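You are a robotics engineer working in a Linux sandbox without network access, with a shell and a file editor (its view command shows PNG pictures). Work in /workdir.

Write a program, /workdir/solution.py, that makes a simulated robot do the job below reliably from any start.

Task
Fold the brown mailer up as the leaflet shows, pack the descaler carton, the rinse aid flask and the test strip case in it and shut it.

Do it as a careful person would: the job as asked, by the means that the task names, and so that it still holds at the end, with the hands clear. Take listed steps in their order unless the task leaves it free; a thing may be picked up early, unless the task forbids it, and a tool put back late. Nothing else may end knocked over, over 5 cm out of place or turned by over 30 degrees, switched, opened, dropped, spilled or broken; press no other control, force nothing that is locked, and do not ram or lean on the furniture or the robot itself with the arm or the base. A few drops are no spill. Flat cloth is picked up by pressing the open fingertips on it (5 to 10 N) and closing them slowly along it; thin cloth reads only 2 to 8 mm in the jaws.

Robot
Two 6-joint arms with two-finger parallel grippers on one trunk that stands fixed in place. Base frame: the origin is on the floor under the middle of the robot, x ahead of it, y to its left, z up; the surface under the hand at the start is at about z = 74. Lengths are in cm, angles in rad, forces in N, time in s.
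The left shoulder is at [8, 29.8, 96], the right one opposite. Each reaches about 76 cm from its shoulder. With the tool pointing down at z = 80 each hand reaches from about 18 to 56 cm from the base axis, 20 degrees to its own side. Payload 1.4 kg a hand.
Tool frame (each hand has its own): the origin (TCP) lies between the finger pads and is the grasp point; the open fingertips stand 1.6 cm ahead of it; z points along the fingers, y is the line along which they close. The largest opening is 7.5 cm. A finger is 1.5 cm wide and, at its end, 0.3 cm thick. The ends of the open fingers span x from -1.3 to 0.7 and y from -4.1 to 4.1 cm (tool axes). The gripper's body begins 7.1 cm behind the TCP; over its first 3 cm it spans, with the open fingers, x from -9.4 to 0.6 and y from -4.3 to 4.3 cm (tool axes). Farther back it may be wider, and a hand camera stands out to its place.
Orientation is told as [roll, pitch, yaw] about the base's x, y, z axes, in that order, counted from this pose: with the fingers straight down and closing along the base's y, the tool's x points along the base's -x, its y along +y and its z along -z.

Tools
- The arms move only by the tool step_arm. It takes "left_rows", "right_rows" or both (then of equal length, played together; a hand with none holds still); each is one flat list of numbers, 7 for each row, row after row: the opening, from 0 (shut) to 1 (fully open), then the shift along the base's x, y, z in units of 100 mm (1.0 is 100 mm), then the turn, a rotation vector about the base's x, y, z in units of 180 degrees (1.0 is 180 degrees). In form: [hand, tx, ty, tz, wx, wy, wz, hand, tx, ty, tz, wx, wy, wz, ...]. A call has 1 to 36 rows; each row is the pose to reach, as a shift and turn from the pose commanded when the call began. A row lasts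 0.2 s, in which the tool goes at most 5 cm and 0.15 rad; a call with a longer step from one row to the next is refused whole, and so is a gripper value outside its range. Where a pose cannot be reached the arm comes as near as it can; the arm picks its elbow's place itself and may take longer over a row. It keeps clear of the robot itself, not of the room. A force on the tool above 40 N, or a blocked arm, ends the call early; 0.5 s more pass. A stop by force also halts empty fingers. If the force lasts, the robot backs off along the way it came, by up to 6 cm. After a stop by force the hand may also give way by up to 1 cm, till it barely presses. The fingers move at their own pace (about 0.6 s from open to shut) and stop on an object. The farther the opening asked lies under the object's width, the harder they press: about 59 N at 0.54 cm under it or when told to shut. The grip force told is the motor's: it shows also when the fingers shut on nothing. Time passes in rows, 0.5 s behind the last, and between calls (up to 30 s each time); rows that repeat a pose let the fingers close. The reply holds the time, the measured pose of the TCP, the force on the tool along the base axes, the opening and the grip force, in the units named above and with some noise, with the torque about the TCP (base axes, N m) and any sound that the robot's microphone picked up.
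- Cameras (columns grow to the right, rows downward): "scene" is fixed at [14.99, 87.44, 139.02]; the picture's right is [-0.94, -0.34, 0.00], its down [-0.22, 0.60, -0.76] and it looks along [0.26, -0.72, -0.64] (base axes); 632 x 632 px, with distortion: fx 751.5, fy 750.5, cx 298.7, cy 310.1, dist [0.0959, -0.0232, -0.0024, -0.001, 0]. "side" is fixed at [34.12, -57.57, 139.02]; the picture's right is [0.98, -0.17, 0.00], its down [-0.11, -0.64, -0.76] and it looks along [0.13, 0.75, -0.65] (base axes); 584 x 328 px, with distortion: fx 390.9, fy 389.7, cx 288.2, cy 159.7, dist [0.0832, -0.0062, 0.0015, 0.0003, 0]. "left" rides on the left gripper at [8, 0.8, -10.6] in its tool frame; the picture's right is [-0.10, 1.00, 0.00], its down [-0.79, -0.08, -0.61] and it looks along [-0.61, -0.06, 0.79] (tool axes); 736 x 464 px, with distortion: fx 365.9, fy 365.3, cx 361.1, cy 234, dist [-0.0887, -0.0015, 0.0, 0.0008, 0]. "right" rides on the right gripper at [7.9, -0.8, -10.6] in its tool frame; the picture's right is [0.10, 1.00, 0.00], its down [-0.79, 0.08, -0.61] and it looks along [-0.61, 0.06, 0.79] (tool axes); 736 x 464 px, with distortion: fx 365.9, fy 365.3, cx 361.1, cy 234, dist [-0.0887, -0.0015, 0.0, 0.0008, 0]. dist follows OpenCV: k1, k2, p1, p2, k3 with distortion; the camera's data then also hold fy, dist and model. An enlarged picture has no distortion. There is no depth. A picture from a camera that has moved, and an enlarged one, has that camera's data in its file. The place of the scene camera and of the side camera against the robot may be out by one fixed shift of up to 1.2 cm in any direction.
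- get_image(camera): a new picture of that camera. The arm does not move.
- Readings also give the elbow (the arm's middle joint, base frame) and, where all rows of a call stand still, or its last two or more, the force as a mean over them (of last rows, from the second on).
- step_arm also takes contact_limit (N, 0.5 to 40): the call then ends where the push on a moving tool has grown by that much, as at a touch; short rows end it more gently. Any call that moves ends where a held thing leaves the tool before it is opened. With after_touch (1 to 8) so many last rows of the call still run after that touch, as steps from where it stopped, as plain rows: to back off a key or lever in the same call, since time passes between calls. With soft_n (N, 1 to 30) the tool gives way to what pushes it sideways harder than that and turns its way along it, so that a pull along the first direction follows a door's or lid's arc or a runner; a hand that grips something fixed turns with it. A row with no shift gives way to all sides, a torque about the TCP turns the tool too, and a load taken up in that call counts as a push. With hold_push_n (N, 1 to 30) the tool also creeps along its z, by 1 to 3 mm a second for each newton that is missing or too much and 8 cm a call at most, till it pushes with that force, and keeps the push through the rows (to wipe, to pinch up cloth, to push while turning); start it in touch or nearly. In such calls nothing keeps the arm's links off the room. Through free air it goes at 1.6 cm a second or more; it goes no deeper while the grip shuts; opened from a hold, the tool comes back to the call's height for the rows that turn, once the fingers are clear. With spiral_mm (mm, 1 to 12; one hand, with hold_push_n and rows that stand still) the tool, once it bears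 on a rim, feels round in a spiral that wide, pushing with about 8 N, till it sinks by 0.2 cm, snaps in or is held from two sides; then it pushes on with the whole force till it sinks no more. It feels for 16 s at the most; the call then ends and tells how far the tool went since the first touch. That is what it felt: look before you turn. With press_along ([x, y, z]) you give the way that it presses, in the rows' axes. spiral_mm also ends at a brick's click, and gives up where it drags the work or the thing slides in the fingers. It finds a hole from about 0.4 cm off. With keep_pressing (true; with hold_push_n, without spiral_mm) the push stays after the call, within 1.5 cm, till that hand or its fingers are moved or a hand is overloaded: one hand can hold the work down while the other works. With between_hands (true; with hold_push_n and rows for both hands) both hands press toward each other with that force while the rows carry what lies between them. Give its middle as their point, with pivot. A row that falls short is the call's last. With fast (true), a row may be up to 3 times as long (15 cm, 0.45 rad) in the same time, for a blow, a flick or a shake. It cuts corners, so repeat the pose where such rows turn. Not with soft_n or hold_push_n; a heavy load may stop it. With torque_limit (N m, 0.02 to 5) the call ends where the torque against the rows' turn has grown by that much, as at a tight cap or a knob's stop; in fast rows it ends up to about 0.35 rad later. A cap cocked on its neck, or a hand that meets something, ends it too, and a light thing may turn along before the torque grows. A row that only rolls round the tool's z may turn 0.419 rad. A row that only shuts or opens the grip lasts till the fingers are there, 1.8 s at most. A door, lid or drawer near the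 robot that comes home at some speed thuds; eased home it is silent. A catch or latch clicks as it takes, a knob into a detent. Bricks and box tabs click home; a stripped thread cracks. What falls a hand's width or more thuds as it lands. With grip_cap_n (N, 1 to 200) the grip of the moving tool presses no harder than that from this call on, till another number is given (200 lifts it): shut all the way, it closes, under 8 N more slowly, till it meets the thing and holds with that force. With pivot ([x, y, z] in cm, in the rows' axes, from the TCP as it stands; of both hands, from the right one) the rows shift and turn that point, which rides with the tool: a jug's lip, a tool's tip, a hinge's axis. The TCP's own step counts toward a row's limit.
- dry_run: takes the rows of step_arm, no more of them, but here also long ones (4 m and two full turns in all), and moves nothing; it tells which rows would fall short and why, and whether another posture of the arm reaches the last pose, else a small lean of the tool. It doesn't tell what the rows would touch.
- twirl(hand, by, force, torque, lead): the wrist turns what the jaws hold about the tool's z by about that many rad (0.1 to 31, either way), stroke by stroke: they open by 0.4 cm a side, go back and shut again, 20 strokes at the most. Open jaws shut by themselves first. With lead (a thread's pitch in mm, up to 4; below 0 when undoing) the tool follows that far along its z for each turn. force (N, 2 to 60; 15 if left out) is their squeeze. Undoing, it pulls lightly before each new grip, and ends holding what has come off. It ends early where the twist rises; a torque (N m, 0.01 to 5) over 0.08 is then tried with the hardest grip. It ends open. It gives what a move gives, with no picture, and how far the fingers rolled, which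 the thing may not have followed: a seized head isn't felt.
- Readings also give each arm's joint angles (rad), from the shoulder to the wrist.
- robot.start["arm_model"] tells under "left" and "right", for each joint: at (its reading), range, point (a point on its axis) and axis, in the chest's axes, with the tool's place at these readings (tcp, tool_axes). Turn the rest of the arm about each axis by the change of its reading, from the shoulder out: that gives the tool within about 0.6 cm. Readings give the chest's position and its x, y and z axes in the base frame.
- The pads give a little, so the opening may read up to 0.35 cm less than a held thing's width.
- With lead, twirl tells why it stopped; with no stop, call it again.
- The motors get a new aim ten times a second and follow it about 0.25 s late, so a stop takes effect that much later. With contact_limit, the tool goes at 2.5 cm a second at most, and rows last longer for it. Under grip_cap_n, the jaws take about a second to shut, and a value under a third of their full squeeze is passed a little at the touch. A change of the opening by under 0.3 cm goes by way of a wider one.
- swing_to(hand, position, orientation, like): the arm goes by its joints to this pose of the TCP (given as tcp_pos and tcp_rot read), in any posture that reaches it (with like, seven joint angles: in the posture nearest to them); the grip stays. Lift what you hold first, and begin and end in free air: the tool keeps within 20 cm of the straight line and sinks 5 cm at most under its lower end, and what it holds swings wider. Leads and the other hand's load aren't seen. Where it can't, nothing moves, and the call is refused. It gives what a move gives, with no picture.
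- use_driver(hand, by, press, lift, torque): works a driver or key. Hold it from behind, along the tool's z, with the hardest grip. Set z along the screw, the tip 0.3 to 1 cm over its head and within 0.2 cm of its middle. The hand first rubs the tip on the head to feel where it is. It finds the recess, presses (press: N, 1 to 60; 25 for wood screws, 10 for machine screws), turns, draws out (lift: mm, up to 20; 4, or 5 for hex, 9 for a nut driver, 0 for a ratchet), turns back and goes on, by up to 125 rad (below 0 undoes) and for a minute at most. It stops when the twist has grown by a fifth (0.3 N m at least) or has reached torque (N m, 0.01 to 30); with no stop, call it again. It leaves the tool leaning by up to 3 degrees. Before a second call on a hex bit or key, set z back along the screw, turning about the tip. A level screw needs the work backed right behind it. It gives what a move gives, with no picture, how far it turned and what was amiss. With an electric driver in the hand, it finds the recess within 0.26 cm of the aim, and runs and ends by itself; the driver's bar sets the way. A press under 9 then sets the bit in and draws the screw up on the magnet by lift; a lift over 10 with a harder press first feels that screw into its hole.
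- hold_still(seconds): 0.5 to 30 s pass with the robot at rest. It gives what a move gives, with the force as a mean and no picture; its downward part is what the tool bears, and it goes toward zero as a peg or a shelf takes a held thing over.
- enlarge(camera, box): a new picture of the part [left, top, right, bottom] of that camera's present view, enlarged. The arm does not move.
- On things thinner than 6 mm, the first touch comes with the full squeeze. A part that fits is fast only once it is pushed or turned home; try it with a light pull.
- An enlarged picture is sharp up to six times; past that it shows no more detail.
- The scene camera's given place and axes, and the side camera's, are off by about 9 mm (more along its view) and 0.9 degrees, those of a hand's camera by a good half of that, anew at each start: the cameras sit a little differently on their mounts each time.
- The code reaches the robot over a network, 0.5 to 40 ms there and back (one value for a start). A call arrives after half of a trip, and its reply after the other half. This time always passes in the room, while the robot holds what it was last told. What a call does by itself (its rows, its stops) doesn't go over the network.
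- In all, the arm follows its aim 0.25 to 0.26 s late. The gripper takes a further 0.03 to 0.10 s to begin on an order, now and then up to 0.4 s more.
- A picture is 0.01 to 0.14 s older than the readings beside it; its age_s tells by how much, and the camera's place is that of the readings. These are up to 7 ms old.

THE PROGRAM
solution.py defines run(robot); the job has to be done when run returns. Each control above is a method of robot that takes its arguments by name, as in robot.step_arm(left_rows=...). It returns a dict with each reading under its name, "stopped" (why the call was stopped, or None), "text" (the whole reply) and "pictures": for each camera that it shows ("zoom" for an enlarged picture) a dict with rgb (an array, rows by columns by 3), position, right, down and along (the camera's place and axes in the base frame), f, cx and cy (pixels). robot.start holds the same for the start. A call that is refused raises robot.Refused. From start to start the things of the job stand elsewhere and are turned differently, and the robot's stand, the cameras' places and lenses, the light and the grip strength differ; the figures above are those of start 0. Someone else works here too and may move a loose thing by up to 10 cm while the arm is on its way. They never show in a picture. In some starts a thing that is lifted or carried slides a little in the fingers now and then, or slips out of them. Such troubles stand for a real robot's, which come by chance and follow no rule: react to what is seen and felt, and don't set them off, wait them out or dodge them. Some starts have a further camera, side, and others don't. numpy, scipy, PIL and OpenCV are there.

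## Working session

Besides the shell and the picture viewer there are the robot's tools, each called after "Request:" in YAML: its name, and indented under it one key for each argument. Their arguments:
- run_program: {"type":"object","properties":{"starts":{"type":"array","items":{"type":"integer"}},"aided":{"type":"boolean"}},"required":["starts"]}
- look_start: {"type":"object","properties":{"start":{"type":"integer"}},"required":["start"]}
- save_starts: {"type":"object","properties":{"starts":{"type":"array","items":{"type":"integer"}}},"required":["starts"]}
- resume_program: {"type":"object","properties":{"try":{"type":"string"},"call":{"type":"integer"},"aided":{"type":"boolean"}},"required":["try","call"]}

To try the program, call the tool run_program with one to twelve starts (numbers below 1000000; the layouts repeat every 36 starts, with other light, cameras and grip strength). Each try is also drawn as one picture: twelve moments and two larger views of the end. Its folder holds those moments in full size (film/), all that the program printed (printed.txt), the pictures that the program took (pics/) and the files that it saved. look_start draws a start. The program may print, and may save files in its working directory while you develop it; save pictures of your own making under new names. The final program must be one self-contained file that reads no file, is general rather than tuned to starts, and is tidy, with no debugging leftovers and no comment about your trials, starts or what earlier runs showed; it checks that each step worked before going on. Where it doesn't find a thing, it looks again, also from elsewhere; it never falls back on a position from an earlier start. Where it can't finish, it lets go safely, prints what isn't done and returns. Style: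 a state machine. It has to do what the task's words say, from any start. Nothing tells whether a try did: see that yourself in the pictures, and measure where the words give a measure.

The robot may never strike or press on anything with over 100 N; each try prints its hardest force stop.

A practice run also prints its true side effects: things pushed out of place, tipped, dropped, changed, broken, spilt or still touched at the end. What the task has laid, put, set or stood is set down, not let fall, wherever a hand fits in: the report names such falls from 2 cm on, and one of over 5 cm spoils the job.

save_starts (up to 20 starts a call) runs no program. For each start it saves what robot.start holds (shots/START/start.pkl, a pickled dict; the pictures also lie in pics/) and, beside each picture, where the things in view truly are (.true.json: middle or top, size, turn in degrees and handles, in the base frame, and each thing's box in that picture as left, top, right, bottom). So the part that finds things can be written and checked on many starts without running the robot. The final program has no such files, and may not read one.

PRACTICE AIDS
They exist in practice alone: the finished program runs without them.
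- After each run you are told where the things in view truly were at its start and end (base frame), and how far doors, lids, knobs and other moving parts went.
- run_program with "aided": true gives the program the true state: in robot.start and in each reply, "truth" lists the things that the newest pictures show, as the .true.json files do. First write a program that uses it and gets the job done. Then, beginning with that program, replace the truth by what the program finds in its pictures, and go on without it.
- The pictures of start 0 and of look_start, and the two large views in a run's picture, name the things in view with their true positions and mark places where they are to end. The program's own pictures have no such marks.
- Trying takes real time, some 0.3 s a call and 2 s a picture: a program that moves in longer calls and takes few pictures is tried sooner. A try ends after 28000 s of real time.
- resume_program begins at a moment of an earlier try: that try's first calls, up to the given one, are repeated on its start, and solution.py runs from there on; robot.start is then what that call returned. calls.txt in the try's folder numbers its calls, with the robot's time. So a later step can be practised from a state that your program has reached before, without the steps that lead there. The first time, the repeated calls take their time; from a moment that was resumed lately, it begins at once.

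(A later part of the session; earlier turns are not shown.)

Request:
run_program:
  starts: [1,3,0,2,4,8]
  aided: true

```text
start 1: the program ran to its end; ended at 916 s after 592 calls; force stops 0; side effects: none; picture: runs/074_start1/film.png
truly, at the start (base frame, cm): brown mailer middle [30.0, -0.6, 74.1], turned -74.0 degrees; descaler carton middle [26.3, -23.9, 74.9], turned -179.0 degrees; brown mailer inside top [30.3, -0.5, 74.3], turned -74.0 degrees; rinse aid flask middle [34.7, 37.6, 75.0], turned 48.0 degrees; test strip case middle [48.7, -32.1, 74.8], turned -3.0 degrees; brown mailer left back ear middle [35.0, 13.3, 74.1], turned to 0.0 degrees (shut 90.0, open 0.0); brown mailer right inner wall middle [35.8, -20.6, 74.1], turned to 0.0 degrees (shut 90.0, open 0.0); brown mailer left outer wall middle [26.2, 12.2, 74.1], turned to -0.0 degrees (shut 90.0, open 0.0); brown mailer right wall top middle [34.7, -17.0, 74.1], turned to 0.0 degrees (shut 90.0, open 0.0); brown mailer left wall top middle [25.2, 15.8, 74.1], turned to 0.0 degrees (shut 90.0, open 0.0); brown mailer back wall middle [38.5, 1.9, 74.1], turned to -0.0 degrees (shut 90.0, open 0.0); brown mailer right outer wall middle [33.7, -13.4, 74.1], turned to -0.0 degrees (shut 90.0, open 0.0); brown mailer left inner wall middle [24.2, 19.4, 74.1], turned to 0.0 degrees (shut 90.0, open 0.0); brown mailer left lid wing middle [43.6, 15.1, 74.1], turned to 0.0 degrees (shut 90.0, open 0.0); brown mailer left front ear middle [18.3, 8.4, 74.1], turned to -0.0 degrees (shut 90.0, open 0.0); brown mailer right back ear middle [41.6, -9.6, 74.1], turned to 0.0 degrees (shut 90.0, open 0.0)
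truly, at the end (base frame, cm): brown mailer middle [38.7, 6.1, 74.1], turned -7.0 degrees; descaler carton middle [39.1, 6.8, 76.8], turned -9.0 degrees; brown mailer inside top [38.7, 6.5, 74.3], turned -7.0 degrees; rinse aid flask middle [39.7, 6.7, 78.7], turned -6.0 degrees; test strip case middle [38.5, 6.8, 75.1], turned 173.0 degrees; brown mailer left wall top middle [29.3, 7.3, 81.1], turned to 81.3 degrees (shut 90.0, open 0.0); brown mailer left back ear middle [29.6, 10.3, 77.5], turned to 89.5 degrees (shut 90.0, open 0.0); brown mailer left lid wing middle [30.1, 7.6, 78.3], turned to 89.2 degrees (shut 90.0, open 0.0); brown mailer back wall middle [39.4, 11.5, 77.6], turned to 89.5 degrees (shut 90.0, open 0.0); brown mailer lid middle [38.7, 6.3, 80.8], turned to 93.0 degrees (shut 90.0, open 0.0); brown mailer left inner wall middle [29.6, 7.3, 77.8], turned to 98.1 degrees (shut 90.0, open 0.0); brown mailer left outer wall middle [28.9, 7.3, 77.6], turned to 89.6 degrees (shut 90.0, open 0.0); brown mailer left front ear middle [28.8, 4.1, 77.6], turned to 89.5 degrees (shut 90.0, open 0.0); brown mailer right wall top middle [48.1, 4.9, 81.1], turned to 85.2 degrees (shut 90.0, open 0.0); brown mailer front wall middle [38.0, 0.5, 77.6], turned to 85.8 degrees (shut 90.0, open 0.0); brown mailer tuck flap middle [38.1, 1.1, 77.5], turned to 86.4 degrees (shut 90.0, open 0.0)
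truly, parts that move: brown mailer left back ear turns from 90 (shut) to 0 (open) degrees: 0 at the start, -23.1 to 150.1 on the way, 89.5 at the end; brown mailer right inner wall turns from 90 (shut) to 0 (open) degrees: 0 at the start, 0 to 111.8 on the way, 94.2 at the end; brown mailer left outer wall turns from 90 (shut) to 0 (open) degrees: -0 at the start, -4.2 to 90.4 on the way, 89.6 at the end; brown mailer right wall top turns from 90 (shut) to 0 (open) degrees: 0 at the start, -0.7 to 100.1 on the way, 85.2 at the end; brown mailer left wall top turns from 90 (shut) to 0 (open) degrees: 0 at the start, -1.2 to 99.3 on the way, 81.3 at the end; brown mailer back wall turns from 90 (shut) to 0 (open) degrees: -0 at the start, -0.1 to 144.9 on the way, 89.5 at the end; brown mailer right outer wall turns from 90 (shut) to 0 (open) degrees: -0 at the start, -2 to 90.4 on the way, 89.6 at the end; brown mailer left inner wall turns from 90 (shut) to 0 (open) degrees: 0 at the start, 0 to 110.9 on the way, 98.1 at the end
pack rinse aid flask: the rinse aid flask lies elsewhere now
crease_tuck: an arm fell short
recover: an arm fell short
recover: an arm fell short
The mailer is packed and shut.
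surve@0 shift.dc@58 pry.lw@84 fold.lw@111 carry@168 pry.rw@187 fold.rw@207 crank@257 carry@307 pry.f@324 fold.f@344 twist.r@398 twist.l@472 pry.ri@548 roll.r@567 pry.li@624 roll.l@645 pack.tsc@698 pack.dc@726 pack.raf@758 ! pack.raf@772 carry@802 creas@823 ! ! ! tuck_@857 end t916

start 3: the program ran to its end; ended at 188 s after 120 calls; force stops 0; side effects: none; picture: runs/074_start3/film.png
truly, at the start (base frame, cm): brown mailer middle [36.5, 4.5, 74.1], turned -19.0 degrees; descaler carton middle [37.1, -23.5, 74.9], turned 20.0 degrees; brown mailer inside top [36.6, 4.9, 74.3], turned -19.0 degrees; rinse aid flask middle [23.1, 27.3, 75.0], turned 118.0 degrees; test strip case middle [50.5, -18.8, 74.8], turned 56.0 degrees; brown mailer left back ear middle [28.0, 16.5, 74.1], turned to 0.0 degrees (shut 90.0, open 0.0); brown mailer front wall middle [33.7, -3.9, 74.1], turned to 0.0 degrees (shut 90.0, open 0.0); brown mailer left outer wall middle [23.9, 8.7, 74.1], turned to -0.0 degrees (shut 90.0, open 0.0); brown mailer back wall middle [39.3, 12.9, 74.1], turned to -0.0 degrees (shut 90.0, open 0.0); brown mailer left wall top middle [20.3, 9.9, 74.1], turned to -0.0 degrees (shut 90.0, open 0.0); brown mailer left lid wing middle [31.4, 24.7, 74.1], turned to 0.0 degrees (shut 90.0, open 0.0); brown mailer right front ear middle [45.0, -7.5, 74.1], turned to -0.0 degrees (shut 90.0, open 0.0); brown mailer left front ear middle [22.5, 0.0, 74.1], turned to -0.0 degrees (shut 90.0, open 0.0); brown mailer lid middle [42.1, 21.2, 74.1], turned to -0.0 degrees (shut 90.0, open 0.0); brown mailer left inner wall middle [16.8, 11.1, 74.1], turned to -0.0 degrees (shut 90.0, open 0.0); brown mailer right back ear middle [50.6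, 9.0, 74.1], turned to 0.0 degrees (shut 90.0, open 0.0)
truly, at the end (base frame, cm): brown mailer middle [36.5, 4.5, 74.1], turned -19.0 degrees; descaler carton middle [33.5, -30.1, 74.9], turned -1.0 degrees; brown mailer inside top [36.6, 4.9, 74.3], turned -19.0 degrees; rinse aid flask middle [23.1, 27.3, 75.0], turned 118.0 degrees; test strip case middle [54.8, -24.1, 74.8], turned 0.0 degrees; brown mailer left lid wing middle [31.4, 24.7, 74.1], turned to 0.0 degrees (shut 90.0, open 0.0); brown mailer left back ear middle [28.0, 16.5, 74.1], turned to 0.0 degrees (shut 90.0, open 0.0); brown mailer lid middle [42.1, 21.2, 74.1], turned to -0.0 degrees (shut 90.0, open 0.0); brown mailer back wall middle [39.3, 12.9, 74.1], turned to -0.0 degrees (shut 90.0, open 0.0); brown mailer tuck flap middle [44.7, 29.0, 74.1], turned to -0.0 degrees (shut 90.0, open 0.0); brown mailer left outer wall middle [23.9, 8.7, 74.1], turned to -0.0 degrees (shut 90.0, open 0.0); brown mailer left wall top middle [20.3, 9.9, 74.1], turned to -0.0 degrees (shut 90.0, open 0.0); brown mailer left inner wall middle [16.8, 11.1, 74.1], turned to -0.0 degrees (shut 90.0, open 0.0); brown mailer front wall middle [33.7, -3.9, 74.1], turned to 0.0 degrees (shut 90.0, open 0.0); brown mailer right front ear middle [45.0, -7.5, 74.1], turned to -0.0 degrees (shut 90.0, open 0.0); brown mailer right lid wing middle [52.8, 17.6, 74.1], turned to 0.0 degrees (shut 90.0, open 0.0)
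truly, parts that move: brown mailer left back ear turns from 90 (shut) to 0 (open) degrees: 0 at the start, 0 to 0 on the way, 0 at the end; brown mailer front wall turns from 90 (shut) to 0 (open) degrees: 0 at the start, 0 to 0 on the way, 0 at the end; brown mailer left outer wall turns from 90 (shut) to 0 (open) degrees: -0 at the start, -0 to -0 on the way, -0 at the end; brown mailer back wall turns from 90 (shut) to 0 (open) degrees: -0 at the start, -0 to -0 on the way, -0 at the end; brown mailer left wall top turns from 90 (shut) to 0 (open) degrees: -0 at the start, -0 to -0 on the way, -0 at the end; brown mailer left lid wing turns from 90 (shut) to 0 (open) degrees: 0 at the start, 0 to 0 on the way, 0 at the end; brown mailer right front ear turns from 90 (shut) to 0 (open) degrees: -0 at the start, -0 to -0 on the way, -0 at the end; brown mailer left front ear turns from 90 (shut) to 0 (open) degrees: -0 at the start, -0 to -0 on the way, -0 at the end
shift rinse aid flask: the rinse aid flask is not under the hand
shift rinse aid flask: an arm fell short
shift rinse aid flask: the rinse aid flask is not under the hand
shift rinse aid flask: an arm fell short
shift rinse aid flask: the rinse aid flask is not under the hand
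Not done: the step "shift rinse aid flask" keeps failing. Not packed: test strip case, descaler carton, rinse aid flask. The mailer is not shut.
surve@0 shift.tsc@56 shift.dc@81 shift.raf@103 ! shift.raf@118 ! shift.raf@138 ! shift.raf@152 ! shift.raf@171 ! end t188

start 0: the program ran to its end; ended at 1234 s after 873 calls; force stops 0; side effects: none; picture: runs/074_start0/film.png
truly, at the start (base frame, cm): brown mailer middle [40.9, 17.5, 74.1], turned 122.0 degrees; descaler carton middle [32.3, -14.8, 74.9], turned 130.0 degrees; brown mailer inside top [40.5, 17.3, 74.3], turned 122.0 degrees; rinse aid flask middle [35.6, 48.7, 75.0], turned -142.0 degrees; test strip case middle [57.8, -12.6, 74.8], turned -137.0 degrees; brown mailer left lid wing middle [32.0, -1.3, 74.1], turned to 0.0 degrees (shut 90.0, open 0.0); brown mailer tuck flap middle [18.9, 3.8, 74.1], turned to -0.0 degrees (shut 90.0, open 0.0); brown mailer right back ear middle [27.2, 23.0, 74.1], turned to 0.0 degrees (shut 90.0, open 0.0); brown mailer right outer wall middle [33.8, 28.8, 74.1], turned to -0.0 degrees (shut 90.0, open 0.0); brown mailer right wall top middle [31.8, 32.0, 74.1], turned to 0.0 degrees (shut 90.0, open 0.0); brown mailer lid middle [26.0, 8.2, 74.1], turned to -0.0 degrees (shut 90.0, open 0.0); brown mailer right inner wall middle [29.8, 35.1, 74.1], turned to 0.0 degrees (shut 90.0, open 0.0); brown mailer left back ear middle [39.8, 2.8, 74.1], turned to 0.0 degrees (shut 90.0, open 0.0); brown mailer right lid wing middle [20.0, 17.8, 74.1], turned to 0.0 degrees (shut 90.0, open 0.0); brown mailer right front ear middle [41.9, 32.2, 74.1], turned to -0.0 degrees (shut 90.0, open 0.0); brown mailer back wall middle [33.3, 12.8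, 74.1], turned to -0.0 degrees (shut 90.0, open 0.0)
truly, at the end (base frame, cm): brown mailer middle [34.8, 8.0, 74.1], turned -4.0 degrees; descaler carton middle [34.9, 9.6, 76.8], turned 176.0 degrees; brown mailer inside top [34.8, 8.4, 74.3], turned -4.0 degrees; rinse aid flask middle [34.0, 10.3, 78.7], turned 176.0 degrees; test strip case middle [35.0, 9.8, 75.1], turned -5.0 degrees; brown mailer lid middle [34.9, 9.8, 84.9], turned to 41.3 degrees (shut 90.0, open 0.0); brown mailer left lid wing middle [26.0, 8.5, 83.2], turned to 89.2 degrees (shut 90.0, open 0.0); brown mailer tuck flap middle [34.5, 4.4, 86.3], turned to 100.3 degrees (shut 90.0, open 0.0); brown mailer left wall top middle [25.3, 8.7, 81.1], turned to 81.8 degrees (shut 90.0, open 0.0); brown mailer back wall middle [35.1, 13.4, 77.6], turned to 91.1 degrees (shut 90.0, open 0.0); brown mailer left back ear middle [25.5, 11.6, 77.4], turned to 89.5 degrees (shut 90.0, open 0.0); brown mailer right lid wing middle [43.3, 7.4, 83.2], turned to 94.3 degrees (shut 90.0, open 0.0); brown mailer left inner wall middle [25.7, 8.6, 77.8], turned to 97.6 degrees (shut 90.0, open 0.0); brown mailer left outer wall middle [24.9, 8.7, 77.6], turned to 89.7 degrees (shut 90.0, open 0.0); brown mailer right wall top middle [44.3, 7.4, 81.1], turned to 83.4 degrees (shut 90.0, open 0.0); brown mailer left front ear middle [25.1, 5.2, 77.7], turned to 89.4 degrees (shut 90.0, open 0.0)
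truly, parts that move: brown mailer left lid wing turns from 90 (shut) to 0 (open) degrees: 0 at the start, 0 to 172 on the way, 89.2 at the end; brown mailer tuck flap turns from 90 (shut) to 0 (open) degrees: -0 at the start, -0 to 172 on the way, 100.3 at the end; brown mailer right back ear turns from 90 (shut) to 0 (open) degrees: 0 at the start, -27.9 to 150 on the way, 89.5 at the end; brown mailer right outer wall turns from 90 (shut) to 0 (open) degrees: -0 at the start, -1 to 90.4 on the way, 89.6 at the end; brown mailer right wall top turns from 90 (shut) to 0 (open) degrees: 0 at the start, -1.3 to 97.7 on the way, 83.4 at the end; brown mailer lid turns from 90 (shut) to 0 (open) degrees: -0 at the start, -137.1 to 92.2 on the way, 41.3 at the end; brown mailer right inner wall turns from 90 (shut) to 0 (open) degrees: 0 at the start, 0 to 107.8 on the way, 96 at the end; brown mailer left back ear turns from 90 (shut) to 0 (open) degrees: 0 at the start, -27.9 to 150.4 on the way, 89.5 at the end
survey: an arm fell short
shift descaler carton: the descaler carton lies elsewhere now
pack rinse aid flask: an arm was stopped
crease_tuck: an arm fell short
recover: a call was refused: it found no way there; nothing moved
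recover: a call was refused: it found no way there; nothing moved
tuck_in: the lid has slipped out of the pinch
inspect: the mailer is not seen clearly
inspect: the mailer is not seen clearly
inspect: the mailer is not seen clearly
inspect: the mailer is not seen clearly
inspect: the mailer is not seen clearly
inspect: the mailer is not seen clearly
inspect: the mailer is not seen clearly
inspect: the mailer is not seen clearly
inspect: the mailer is not seen clearly
tuck_in: the lid has slipped out of the pinch
recover: an arm fell short
tuck_in: the mailer lies elsewhere now
Not done: the step "tuck_in" keeps failing.  The mailer is not shut.
surve@0 ! surve@54 shift.tsc@124 shift.dc@147 ! shift.dc@158 pry.f@189 fold.f@210 carry@268 carry@292 pry.rw@310 fold.rw@332 pry.lw@384 fold.lw@406 crank@456 carry@502 twist.r@517 twist.l@593 pry.ri@669 roll.r@687 pry.li@741 roll.l@761 pack.tsc@816 pack.dc@845 pack.raf@867 ! find.raf@889 pack.raf@902 carry@931 creas@953 ! ! ! carry@982 tuck_@1012 ! ! ! ! ! ! ! ! ! ! tuck_@1130 ! ! tuck_@1155 ! tuck_@1165 tuck_@1198 end t1234

start 2: the program ran to its end; ended at 1066 s after 739 calls; force stops 3, the hardest at 40 N; side effects: none; picture: runs/074_start2/film.png
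truly, at the start (base frame, cm): brown mailer middle [36.7, 19.4, 74.1], turned -73.0 degrees; descaler carton middle [29.2, -22.4, 74.9], turned -132.0 degrees; brown mailer inside top [37.0, 19.5, 74.3], turned -73.0 degrees; rinse aid flask middle [43.4, 39.6, 75.0], turned 20.0 degrees; test strip case middle [28.2, -8.0, 74.8], turned 64.0 degrees; brown mailer left front ear middle [24.8, 28.2, 74.1], turned to -0.0 degrees (shut 90.0, open 0.0); brown mailer left outer wall middle [32.7, 32.1, 74.1], turned to -0.0 degrees (shut 90.0, open 0.0); brown mailer front wall middle [28.2, 16.8, 74.1], turned to 0.0 degrees (shut 90.0, open 0.0); brown mailer left wall top middle [31.6, 35.7, 74.1], turned to 0.0 degrees (shut 90.0, open 0.0); brown mailer right front ear middle [31.9, 5.5, 74.1], turned to -0.0 degrees (shut 90.0, open 0.0); brown mailer left inner wall middle [30.5, 39.3, 74.1], turned to 0.0 degrees (shut 90.0, open 0.0); brown mailer left back ear middle [41.5, 33.3, 74.1], turned to 0.0 degrees (shut 90.0, open 0.0); brown mailer back wall middle [45.1, 22.0, 74.1], turned to -0.0 degrees (shut 90.0, open 0.0); brown mailer right inner wall middle [42.8, -0.5, 74.1], turned to 0.0 degrees (shut 90.0, open 0.0); brown mailer right wall top middle [41.7, 3.1, 74.1], turned to 0.0 degrees (shut 90.0, open 0.0); brown mailer right outer wall middle [40.6, 6.7, 74.1], turned to -0.0 degrees (shut 90.0, open 0.0)
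truly, at the end (base frame, cm): brown mailer middle [37.0, 4.5, 74.1], turned -16.0 degrees; descaler carton middle [36.9, 4.7, 76.8], turned 164.0 degrees; brown mailer inside top [37.1, 4.8, 74.3], turned -16.0 degrees; rinse aid flask middle [36.9, 4.6, 78.7], turned -12.0 degrees; test strip case middle [37.7, 4.5, 75.1], turned 164.0 degrees; brown mailer left wall top middle [27.9, 7.1, 81.1], turned to 84.3 degrees (shut 90.0, open 0.0); brown mailer left back ear middle [28.7, 10.0, 77.5], turned to 89.5 degrees (shut 90.0, open 0.0); brown mailer left lid wing middle [29.2, 7.2, 78.3], turned to 99.8 degrees (shut 90.0, open 0.0); brown mailer lid middle [37.1, 4.8, 80.8], turned to 94.2 degrees (shut 90.0, open 0.0); brown mailer left inner wall middle [28.2, 6.9, 77.7], turned to 95.1 degrees (shut 90.0, open 0.0); brown mailer back wall middle [38.5, 9.7, 77.6], turned to 88.3 degrees (shut 90.0, open 0.0); brown mailer left outer wall middle [27.6, 7.1, 77.6], turned to 89.6 degrees (shut 90.0, open 0.0); brown mailer left front ear middle [27.0, 3.8, 77.7], turned to 89.5 degrees (shut 90.0, open 0.0); brown mailer right wall top middle [46.2, 1.9, 81.1], turned to 83.0 degrees (shut 90.0, open 0.0); brown mailer tuck flap middle [35.7, -0.3, 77.5], turned to 85.0 degrees (shut 90.0, open 0.0); brown mailer front wall middle [35.5, -1.1, 77.5], turned to 83.1 degrees (shut 90.0, open 0.0)
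truly, parts that move: brown mailer left front ear turns from 90 (shut) to 0 (open) degrees: -0 at the start, -9.3 to 154.4 on the way, 89.5 at the end; brown mailer left outer wall turns from 90 (shut) to 0 (open) degrees: -0 at the start, -0.3 to 90.4 on the way, 89.6 at the end; brown mailer front wall turns from 90 (shut) to 0 (open) degrees: 0 at the start, 0 to 139.6 on the way, 83.1 at the end; brown mailer left wall top turns from 90 (shut) to 0 (open) degrees: 0 at the start, -1.4 to 99 on the way, 84.3 at the end; brown mailer right front ear turns from 90 (shut) to 0 (open) degrees: -0 at the start, -9.3 to 154.9 on the way, 89.4 at the end; brown mailer left inner wall turns from 90 (shut) to 0 (open) degrees: 0 at the start, -0.1 to 110.7 on the way, 95.1 at the end; brown mailer left back ear turns from 90 (shut) to 0 (open) degrees: 0 at the start, -27.9 to 150.6 on the way, 89.5 at the end; brown mailer back wall turns from 90 (shut) to 0 (open) degrees: -0 at the start, -0.2 to 147 on the way, 88.3 at the end
shift test strip case: an arm was stopped
recover: an arm was stopped
pry front: an arm was stopped
crease_tuck: an arm fell short
recover: an arm was stopped
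tuck_in: the lid has slipped out of the pinch
The mailer is packed and shut.
surve@0 shift.tsc@73 ! ! shift.raf@109 shift.dc@131 pry.f@160 pry.f@183 ! pry.f@205 pry.f@230 fold.f@253 carry@308 pry.rw@332 fold.rw@353 pry.lw@400 fold.lw@422 crank@476 carry@524 twist.r@542 twist.l@621 pry.ri@700 roll.r@718 pry.li@777 roll.l@795 pack.tsc@850 pack.dc@881 pack.raf@907 carry@938 creas@962 ! ! tuck_@993 ! press@1041 end t1066

start 4: the program ran to its end; ended at 1060 s after 734 calls; force stops 2, the hardest at 40 N; side effects: none; picture: runs/074_start4/film.png
truly, at the start (base frame, cm): brown mailer middle [41.3, -7.1, 74.1], turned -96.0 degrees; descaler carton middle [66.6, -27.4, 74.9], turned 160.0 degrees; brown mailer inside top [41.7, -7.2, 74.3], turned -96.0 degrees; rinse aid flask middle [38.1, 27.7, 75.0], turned 13.0 degrees; test strip case middle [53.6, -32.5, 74.8], turned 150.0 degrees; brown mailer left front ear middle [34.0, 5.7, 74.1], turned to -0.0 degrees (shut 90.0, open 0.0); brown mailer front wall middle [32.6, -6.1, 74.1], turned to 0.0 degrees (shut 90.0, open 0.0); brown mailer left outer wall middle [42.8, 6.1, 74.1], turned to -0.0 degrees (shut 90.0, open 0.0); brown mailer left wall top middle [43.2, 9.9, 74.1], turned to 0.0 degrees (shut 90.0, open 0.0); brown mailer left inner wall middle [43.6, 13.6, 74.1], turned to 0.0 degrees (shut 90.0, open 0.0); brown mailer right inner wall middle [39.0, -27.8, 74.1], turned to 0.0 degrees (shut 90.0, open 0.0); brown mailer left back ear middle [51.3, 3.7, 74.1], turned to 0.0 degrees (shut 90.0, open 0.0); brown mailer right front ear middle [31.4, -18.0, 74.1], turned to -0.0 degrees (shut 90.0, open 0.0); linen caddy middle [48.7, -63.5, 76.0], turned 0.0 degrees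; brown mailer back wall middle [50.1, -8.1, 74.1], turned to -0.0 degrees (shut 90.0, open 0.0); brown mailer right wall top middle [39.5, -24.1, 74.1], turned to 0.0 degrees (shut 90.0, open 0.0)
truly, at the end (base frame, cm): brown mailer middle [40.5, 19.8, 74.1], turned -19.0 degrees; descaler carton middle [40.0, 18.4, 76.8], turned -19.0 degrees; brown mailer inside top [40.7, 20.2, 74.3], turned -19.0 degrees; rinse aid flask middle [40.7, 18.3, 78.7], turned -18.0 degrees; brown mailer tuck flap middle [39.6, 17.1, 89.9], turned to 65.9 degrees (shut 90.0, open 0.0); brown mailer left lid wing middle [33.0, 23.1, 84.4], turned to 101.5 degrees (shut 90.0, open 0.0); brown mailer lid middle [41.5, 22.5, 85.6], turned to 29.0 degrees (shut 90.0, open 0.0); brown mailer left wall top middle [31.5, 22.9, 81.1], turned to 82.7 degrees (shut 90.0, open 0.0); brown mailer left inner wall middle [31.9, 22.7, 77.7], turned to 96.6 degrees (shut 90.0, open 0.0); brown mailer left outer wall middle [31.2, 23.0, 77.6], turned to 89.6 degrees (shut 90.0, open 0.0); brown mailer left front ear middle [30.5, 19.9, 77.5], turned to 89.5 degrees (shut 90.0, open 0.0); brown mailer left back ear middle [32.5, 25.7, 77.5], turned to 89.5 degrees (shut 90.0, open 0.0); brown mailer right lid wing middle [48.7, 17.7, 84.4], turned to 96.1 degrees (shut 90.0, open 0.0); brown mailer back wall middle [42.3, 24.9, 77.6], turned to 90.1 degrees (shut 90.0, open 0.0); brown mailer front wall middle [38.8, 14.6, 77.6], turned to 88.4 degrees (shut 90.0, open 0.0); brown mailer right wall top middle [49.5, 16.7, 81.1], turned to 84.5 degrees (shut 90.0, open 0.0)
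truly, parts that move: brown mailer left front ear turns from 90 (shut) to 0 (open) degrees: -0 at the start, -27 to 155.8 on the way, 89.5 at the end; brown mailer front wall turns from 90 (shut) to 0 (open) degrees: 0 at the start, 0 to 146.3 on the way, 88.4 at the end; brown mailer left outer wall turns from 90 (shut) to 0 (open) degrees: -0 at the start, -5 to 90.4 on the way, 89.6 at the end; brown mailer left wall top turns from 90 (shut) to 0 (open) degrees: 0 at the start, -1.3 to 99.7 on the way, 82.7 at the end; brown mailer left inner wall turns from 90 (shut) to 0 (open) degrees: 0 at the start, 0 to 111 on the way, 96.6 at the end; brown mailer right inner wall turns from 90 (shut) to 0 (open) degrees: 0 at the start, 0 to 111.4 on the way, 94.9 at the end; brown mailer left back ear turns from 90 (shut) to 0 (open) degrees: 0 at the start, -28.4 to 149.6 on the way, 89.5 at the end; brown mailer right front ear turns from 90 (shut) to 0 (open) degrees: -0 at the start, -27 to 155.1 on the way, 89.5 at the end
twist_ears left: an arm was stopped
twist_ears left: an arm was stopped
crease_tuck: an arm fell short
tuck_in: the lid has slipped out of the pinch
tuck_in: the lid has slipped out of the pinch
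tuck_in: the lid has slipped out of the pinch
tuck_in: the lid has slipped out of the pinch
tuck_in: the lid has slipped out of the pinch
Not done: the step "tuck_in" keeps failing.  The mailer is not shut.
surve@0 shift.raf@55 pry.f@80 fold.f@102 carry@158 pry.rw@180 fold.rw@202 pry.lw@251 fold.lw@275 crank@326 twist.r@370 twist.l@449 ! twist.l@512 ! twist.l@550 pry.ri@606 roll.r@628 pry.li@688 roll.l@706 pack.tsc@763 pack.dc@791 shift.dc@791 pack.dc@814 pack.raf@841 carry@873 creas@896 ! tuck_@929 ! tuck_@977 ! tuck_@1000 ! tuck_@1022 ! tuck_@1042 ! end t1060

start 8: the program ran to its end; ended at 976 s after 649 calls; force stops 0; side effects: none; picture: runs/074_start8/film.png
truly, at the start (base frame, cm): brown mailer middle [34.9, -5.0, 74.1], turned -48.0 degrees; descaler carton middle [20.5, -22.8, 74.9], turned 27.0 degrees; brown mailer inside top [35.2, -4.8, 74.3], turned -48.0 degrees; rinse aid flask middle [39.8, 31.2, 75.0], turned 75.0 degrees; test strip case middle [31.2, -31.1, 74.8], turned 55.0 degrees; brown mailer left outer wall middle [26.0, 4.9, 74.1], turned to -0.0 degrees (shut 90.0, open 0.0); brown mailer right front ear middle [36.3, -19.7, 74.1], turned to -0.0 degrees (shut 90.0, open 0.0); brown mailer left wall top middle [23.5, 7.7, 74.1], turned to 0.0 degrees (shut 90.0, open 0.0); brown mailer left back ear middle [33.5, 9.6, 74.1], turned to 0.0 degrees (shut 90.0, open 0.0); brown mailer left front ear middle [20.5, -2.0, 74.1], turned to -0.0 degrees (shut 90.0, open 0.0); brown mailer left inner wall middle [21.0, 10.5, 74.1], turned to 0.0 degrees (shut 90.0, open 0.0); brown mailer front wall middle [28.3, -10.9, 74.1], turned to 0.0 degrees (shut 90.0, open 0.0); brown mailer right outer wall middle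 [43.8, -15.0, 74.1], turned to -0.0 degrees (shut 90.0, open 0.0); brown mailer right wall top middle [46.3, -17.8, 74.1], turned to 0.0 degrees (shut 90.0, open 0.0); brown mailer back wall middle [41.5, 0.9, 74.1], turned to -0.0 degrees (shut 90.0, open 0.0); brown mailer right inner wall middle [48.8, -20.6, 74.1], turned to 0.0 degrees (shut 90.0, open 0.0)
truly, at the end (base frame, cm): brown mailer middle [38.3, 4.9, 74.1], turned -9.0 degrees; descaler carton middle [38.3, 5.7, 76.8], turned 171.0 degrees; brown mailer inside top [38.3, 5.3, 74.3], turned -9.0 degrees; rinse aid flask middle [38.7, 5.3, 78.7], turned -7.0 degrees; test strip case middle [38.6, 5.6, 75.1], turned 171.0 degrees; brown mailer left wall top middle [28.9, 6.4, 81.1], turned to 82.5 degrees (shut 90.0, open 0.0); brown mailer left back ear middle [29.4, 9.4, 77.5], turned to 89.5 degrees (shut 90.0, open 0.0); brown mailer left lid wing middle [30.2, 6.7, 78.3], turned to 101.5 degrees (shut 90.0, open 0.0); brown mailer back wall middle [39.1, 10.3, 77.6], turned to 88.6 degrees (shut 90.0, open 0.0); brown mailer lid middle [38.3, 5.2, 80.8], turned to 93.9 degrees (shut 90.0, open 0.0); brown mailer left inner wall middle [29.2, 6.3, 77.7], turned to 96.9 degrees (shut 90.0, open 0.0); brown mailer left outer wall middle [28.5, 6.5, 77.6], turned to 89.6 degrees (shut 90.0, open 0.0); brown mailer left front ear middle [28.4, 3.2, 77.6], turned to 89.5 degrees (shut 90.0, open 0.0); brown mailer front wall middle [37.4, -0.7, 77.6], turned to 86.0 degrees (shut 90.0, open 0.0); brown mailer tuck flap middle [37.5, 0.0, 77.5], turned to 85.4 degrees (shut 90.0, open 0.0); brown mailer right wall top middle [47.7, 3.4, 81.1], turned to 83.5 degrees (shut 90.0, open 0.0)
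truly, parts that move: brown mailer left outer wall turns from 90 (shut) to 0 (open) degrees: -0 at the start, -4.2 to 90.4 on the way, 89.6 at the end; brown mailer right front ear turns from 90 (shut) to 0 (open) degrees: -0 at the start, -23.3 to 154.9 on the way, 89.5 at the end; brown mailer left wall top turns from 90 (shut) to 0 (open) degrees: 0 at the start, -1 to 98.2 on the way, 82.5 at the end; brown mailer left back ear turns from 90 (shut) to 0 (open) degrees: 0 at the start, -26.1 to 150 on the way, 89.5 at the end; brown mailer left front ear turns from 90 (shut) to 0 (open) degrees: -0 at the start, -23.3 to 154.2 on the way, 89.5 at the end; brown mailer left inner wall turns from 90 (shut) to 0 (open) degrees: 0 at the start, 0 to 111.1 on the way, 96.9 at the end; brown mailer front wall turns from 90 (shut) to 0 (open) degrees: 0 at the start, 0 to 145 on the way, 86 at the end; brown mailer right outer wall turns from 90 (shut) to 0 (open) degrees: -0 at the start, -3.2 to 90.4 on the way, 89.6 at the end
shift descaler carton: the descaler carton is not in the jaws
shift descaler carton: the descaler carton lies elsewhere now
pack rinse aid flask: the rinse aid flask is not under the hand
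crease_tuck: an arm fell short
inspect: a call was refused: it found no way there; nothing moved
The mailer is packed and shut.
surve@0 shift.raf@57 pry.f@84 fold.f@114 carry@175 pry.rw@194 fold.rw@216 pry.lw@264 fold.lw@288 crank@336 carry@386 twist.r@401 twist.l@475 pry.ri@550 roll.r@569 pry.li@624 roll.l@643 pack.tsc@698 pack.dc@726 shift.dc@726 ! pack.dc@744 shift.dc@744 ! pack.dc@755 shift.dc@755 pack.dc@778 pack.raf@804 ! find.raf@809 pack.raf@822 carry@851 creas@882 ! ! tuck_@915 end t976
```

```bash
cd /workdir; cat dev/lg; for s in 1 8; do grep -n "STATE" runs/074_start$s/log.txt | tail -12 | head -12 | cut -c1-60; done; awk '/STATE crease_tuck/{f=1} f' runs/074_start1/log.txt | cut -c1-260
```

```text
#!/bin/bash
# lg RUN [from] [to] [more-grep-v]
awk -v a=${2:-0} -v b=${3:-99999} '$1>=a && $1<=b' /workdir/runs/$1*/log.txt | grep -v "settle\|>reach\|>park${4:+\|$4}" | sed 's/  */ /g; s/\. / /g; s/\.\]/]/g; s/\[ /[/g; s/-0 /0 /g; s/ | $//; s/^ //' | cut -c1-170
442: 487 t 765 STATE inspect
446: 491 t 772 STATE pack rinse aid flask
459: 504 t 800 STATE inspect
463: 508 t 802 STATE carry
474: 521 t 820 STATE inspect
478: 525 t 823 STATE crease_tuck
495: 546 t 847 STATE recover
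499: 548 t 849 STATE recover
503: 550 t 851 STATE recover
504: 550 t 851 STATE inspect
509: 555 t 857 STATE tuck_in
539: 588 t 913 STATE inspect
497: 537 t 815 STATE inspect
502: 542 t 822 STATE pack rinse aid flask
515: 558 t 848 STATE inspect
519: 562 t 851 STATE carry
533: 579 t 877 STATE inspect
538: 584 t 882 STATE crease_tuck
555: 601 t 902 STATE recover
558: 603 t 908 STATE inspect
562: 605 t 909 STATE recover
563: 605 t 909 STATE inspect
568: 610 t 915 STATE tuck_in
598: 645 t 973 STATE inspect
 525 t 823 STATE crease_tuck
 526 t 826    go_over>reach:387 r e[ 0.3 -0.2  0.1] F[-3. -3.  1.] w3.04 | 
 529 t 826   look hold>begin:387  (37.4 5.1 -10) F86 B87 L-77 lfe83 lbe87 lw90 lo89 lt76 li97 rfe85 rbe91 rw95 ro88 rt79 ri95 cpu 0.1
 529 t 826        off (0.21 -0.29 -1.3) lfe-6 lbe-3 lt-5 rfe-4 rt-4   | 
 530 t 827    hold>begin:387 r e[-0.2 -0.1 -0.2] F[-3. -3.  0.] w3.04 | 
 533 t 830    settle r e[-0.  -0.  -0.1] F[-0. -1. -2.] w3.04 | 
 534 t 831    hold>shut_on:387 r e[-0.1 -0.  -0.1] F[-0. -0.  0.] w0.89 | 
 535 t 832    crease_tuck>hold:387 r e[-0.   0.1  0.1] F[1. 1. 2.] w0.89 | 
 536 t 836    go_over>reach:388 l e[-0.  -0.2  0.1] F[-3. -2.  1.] w4.97 | 
 539 t 836   look crease_tuck>begin:388  (37.0 5.6 -9) F86 B86 L-77 lfe83 lbe87 lw90 lo89 lt76 li97 rfe85 rbe91 rw95 ro89 rt80 ri95 cpu 0.1
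 539 t 836        off (-0.23 0.18 0.3) lfe-6 lbe-3 lt-5 rfe-4 rt-4   | 
 540 t 838    crease_tuck>begin:388 l e[0.3 0.1 0.4] F[ 2.  3. -1.] w4.97 | 
 543 t 840    settle l e[ 0. -0.  0.] F[-1. -0. -3.] w4.97 | 
 544 t 842    crease_tuck>shut_on:389 l e[ 0.   0.2 -0.8] F[0. 4. 1.] w0.20 | L-68 K8 mailer[37.9, 5.9, 74.1] y-9 t0
 545 t 846    ** left hand out of reach, approached as far as the arm can: row 17 (row 17: the arm would meet the other arm; short by 0.4 cm and 0.052 rad)
 546 t 847    crease_tuck:391 l e[-0.   0.1 -0. ] F[-1.  0.  0.] w0.20 | K112 rt85 flask[38.9, 6.3, 78.8] y-6 t0
 546 t 847 SETBACK
 546 t 847 STATE recover
 547 t 848    ** left hand out of reach, approached as far as the arm can: row 1 (row 1: the arm would meet the other arm; short by 0.4 cm and 0.017 rad)
 548 t 849    recover>back_off:20 l e[ 0.  -0.1 -0.1] F[0. 1. 0.] w2.23 | L-65 K99
 548 t 849 SETBACK
 548 t 849 STATE recover
 549 t 851    ** right hand out of reach, approached as far as the arm can: row 7 (row 7: the arm would meet the other arm; short by 1.2 cm and 0.017 rad)
 550 t 851    recover>back_off:20 r e[0.2 0.  0.1] F[ 1.  1. -0.] w2.92 | 
 550 t 851 SETBACK
 550 t 851 STATE recover
 550 t 851 STATE inspect
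 551 t 854    park_both>park:36 l e[ 0.1  0.1 -0.3] F[ 2. -0.  2.] w7.50 | L-69 K57
 552 t 857    park_both>park:36 r e[ 0. -0. -0.] F[1. 1. 1.] w7.49 | 
 555 t 857   look inspect:38  (37.5 5.2 -10) F89 B88 L-68 K56 lfe83 lbe84 lw91 lo91 lt76 li96 rfe85 rbe91 rw95 ro88 rt79 ri95 cpu 0.8
 555 t 857        off (0.13 -0.11 -2.0) F3 lfe-6 lbe-6 lt-6 rfe-5 rt-5   | 
 555 t 857 STATE tuck_in
 556 t 860    go_over>reach:401 r e[0.2 0.2 0.2] F[-3. -2.  1.] w3.01 | 
 559 t 860   look hold>begin:401  (37.4 5.0 -10) F86 B88 L-66 K56 lfe84 lbe84 lw91 lo89 lt75 li97 rfe85 rbe91 rw94 ro88 rt79 ri95 cpu 0.1
 559 t 860        off (0.14 -0.28 -1.7) lfe-6 lbe-6 lt-6 rfe-4 rt-6   | 
 560 t 862    hold>begin:401 r e[-0.2 -0.  -0.1] F[-3. -3.  0.] w3.01 | 
 562 t 864    settle r e[-0.   0.1  0.1] F[-1. -0.  0.] w3.01 | 
 563 t 865    hold>shut_on:401 r e[-0.1  0.1  0. ] F[1. 1. 2.] w0.90 | case[37.6, 6.5, 75.1] y173 t0
 564 t 866    tuck_in>hold:401 r e[0.1 0.1 0.3] F[0. 0. 7.] w0.90 | 
 565 t 870    go_over>reach:402 l e[-0.  -0.2  0.1] F[-3. -3. -1.] w4.44 | 
 568 t 870   look tuck_in>begin:402  (36.9 5.2 -5) F86 B87 L-68 K55 lfe84 lbe84 lw91 lo89 lt75 li97 rfe85 rbe91 rw94 ro88 rt79 ri95 cpu 0.1
 568 t 870        off (-0.29 -0.10 2.9) lfe-6 lbe-6 lt-6 rfe-4 rt-6   | 
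 569 t 872    tuck_in>begin:402 l e[0.3 0.2 0.1] F[ 1.  3. -1.] w4.44 | 
 571 t 874    settle l e[ 0.   0.1 -0. ] F[ 2.  1. -1.] w4.44 | 
 572 t 876    tuck_in>follow:405 l e[-0.  -0.2 -0.1] F[2. 2. 0.] w4.71 | L-55 K66
 573 t 877    tuck_in>follow:405 l e[ 0.2 -0.   0.1] F[1. 2. 0.] w5.44 | L-43 K82
 574 t 879    tuck_in>follow:405 l e[0.1 0.  0.4] F[1. 2. 1.] w6.08 | L-32 K101
 575 t 880    tuck_in>follow:405 l e[0.2 0.  0. ] F[-1.  0.  2.] w5.54 | L-23 K110
 576 t 882    tuck_in:406 l e[0.1 0.  0.2] F[-0. -0.  1.] w5.12 | K115
 577 t 884    tuck_in>let_go:409 r e[-0.1  0.1  0.8] F[ 4.  2. -1.] w2.96 | ri94
 578 t 887    tuck_in>park:410 r e[ 0.1  0.  -0. ] F[2. 1. 1.] w7.47 | 
 579 t 888    tuck_in>follow:412 l e[0.2 0.2 0. ] F[-0.  0.  1.] w4.93 | L-6 mailer[37.8, 5.6, 74.1] y-9 t0 case[37.7, 6.3, 75.1] y172 t0 carton[38.3, 6.3, 76.8] y-10 t0
 580 t 890    tuck_in>follow:412 l e[0.3 0.2 0.1] F[-3.  1.  3.] w4.84 | L10
 581 t 891    tuck_in>follow:412 l e[ 0.3  0.1 -0. ] F[-4.  0.  3.] w4.75 | L25
 582 t 892    tuck_in>follow:412 l e[0.2 0.1 0.1] F[-4.  2.  2.] w4.60 | L42 mailer[38.0, 5.8, 74.1] y-8 t0 case[37.8, 6.5, 75.1] y173 t0 carton[38.4, 6.5, 76.8] y-9 t0
 583 t 894    tuck_in>follow:412 l e[ 0.   0.1 -0. ] F[-4.  3.  2.] w4.31 | L58 mailer[38.3, 5.9, 74.1] y-8 t0 case[38.1, 6.6, 75.1] y173 t0 carton[38.7, 6.6, 76.8] y-9 t0 flask[39.3, 6.5, 78.7] y-6 t0
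 584 t 896    tuck_in>follow:412 l e[-0.1  0.2 -0.2] F[-3.  4.  2.] w3.99 | L73 mailer[38.6, 6.0, 74.1] y-7 t0 case[38.4, 6.7, 75.1] y173 t0 carton[39.0, 6.7, 76.8] y-9 t0 flask[39.6, 6.6, 78.7] y-6 t0
 585 t 898    tuck_in:415 l e[ 0.2 -0.8  0.3] F[ 2. -1.  1.] w6.49 | K100 lt81
 586 t 900    tuck_in>press_home:416 l e[ 0.2 -0.7  0.4] F[ 0. -1. 14.] w7.50 | L93 K86
 587 t 910    wait 10 | 
 588 t 913    press_home>let_go:416 l e[-0.4 -0.2  0.1] F[-1.  1. -2.] w7.49 | 
 588 t 913 STATE inspect
 589 t 916    park_both>park:36 l e[ 0.   0.2 -0.2] F[ 2. -1.  1.] w7.49 | 
 592 t 916   look inspect:38  (38.3 5.6 -9) F88 B89 L94 K81 lfe83 lbe84 lw91 lo91 lt75 li97 rfe85 rbe91 rw94 ro87 rt79 ri95 cpu 0.5
 592 t 916        off (0.14 -0.02 -1.7) F3 K-5 lfe-6 lbe-6 lt-6 rfe-4 rt-7   | 
 592 t 916 END surve@0 shift.dc@58 pry.lw@84 fold.lw@111 carry@168 pry.rw@187 fold.rw@207 crank@257 carry@307 pry.f@324 fold.f@344 twist.r@398 twist.l@472 pry.ri@548 roll.r@567 pry.li@624 roll.l@645 pack.tsc@698 pack.dc@726 pack.raf@758 ! pack.raf@772 carry@80
```

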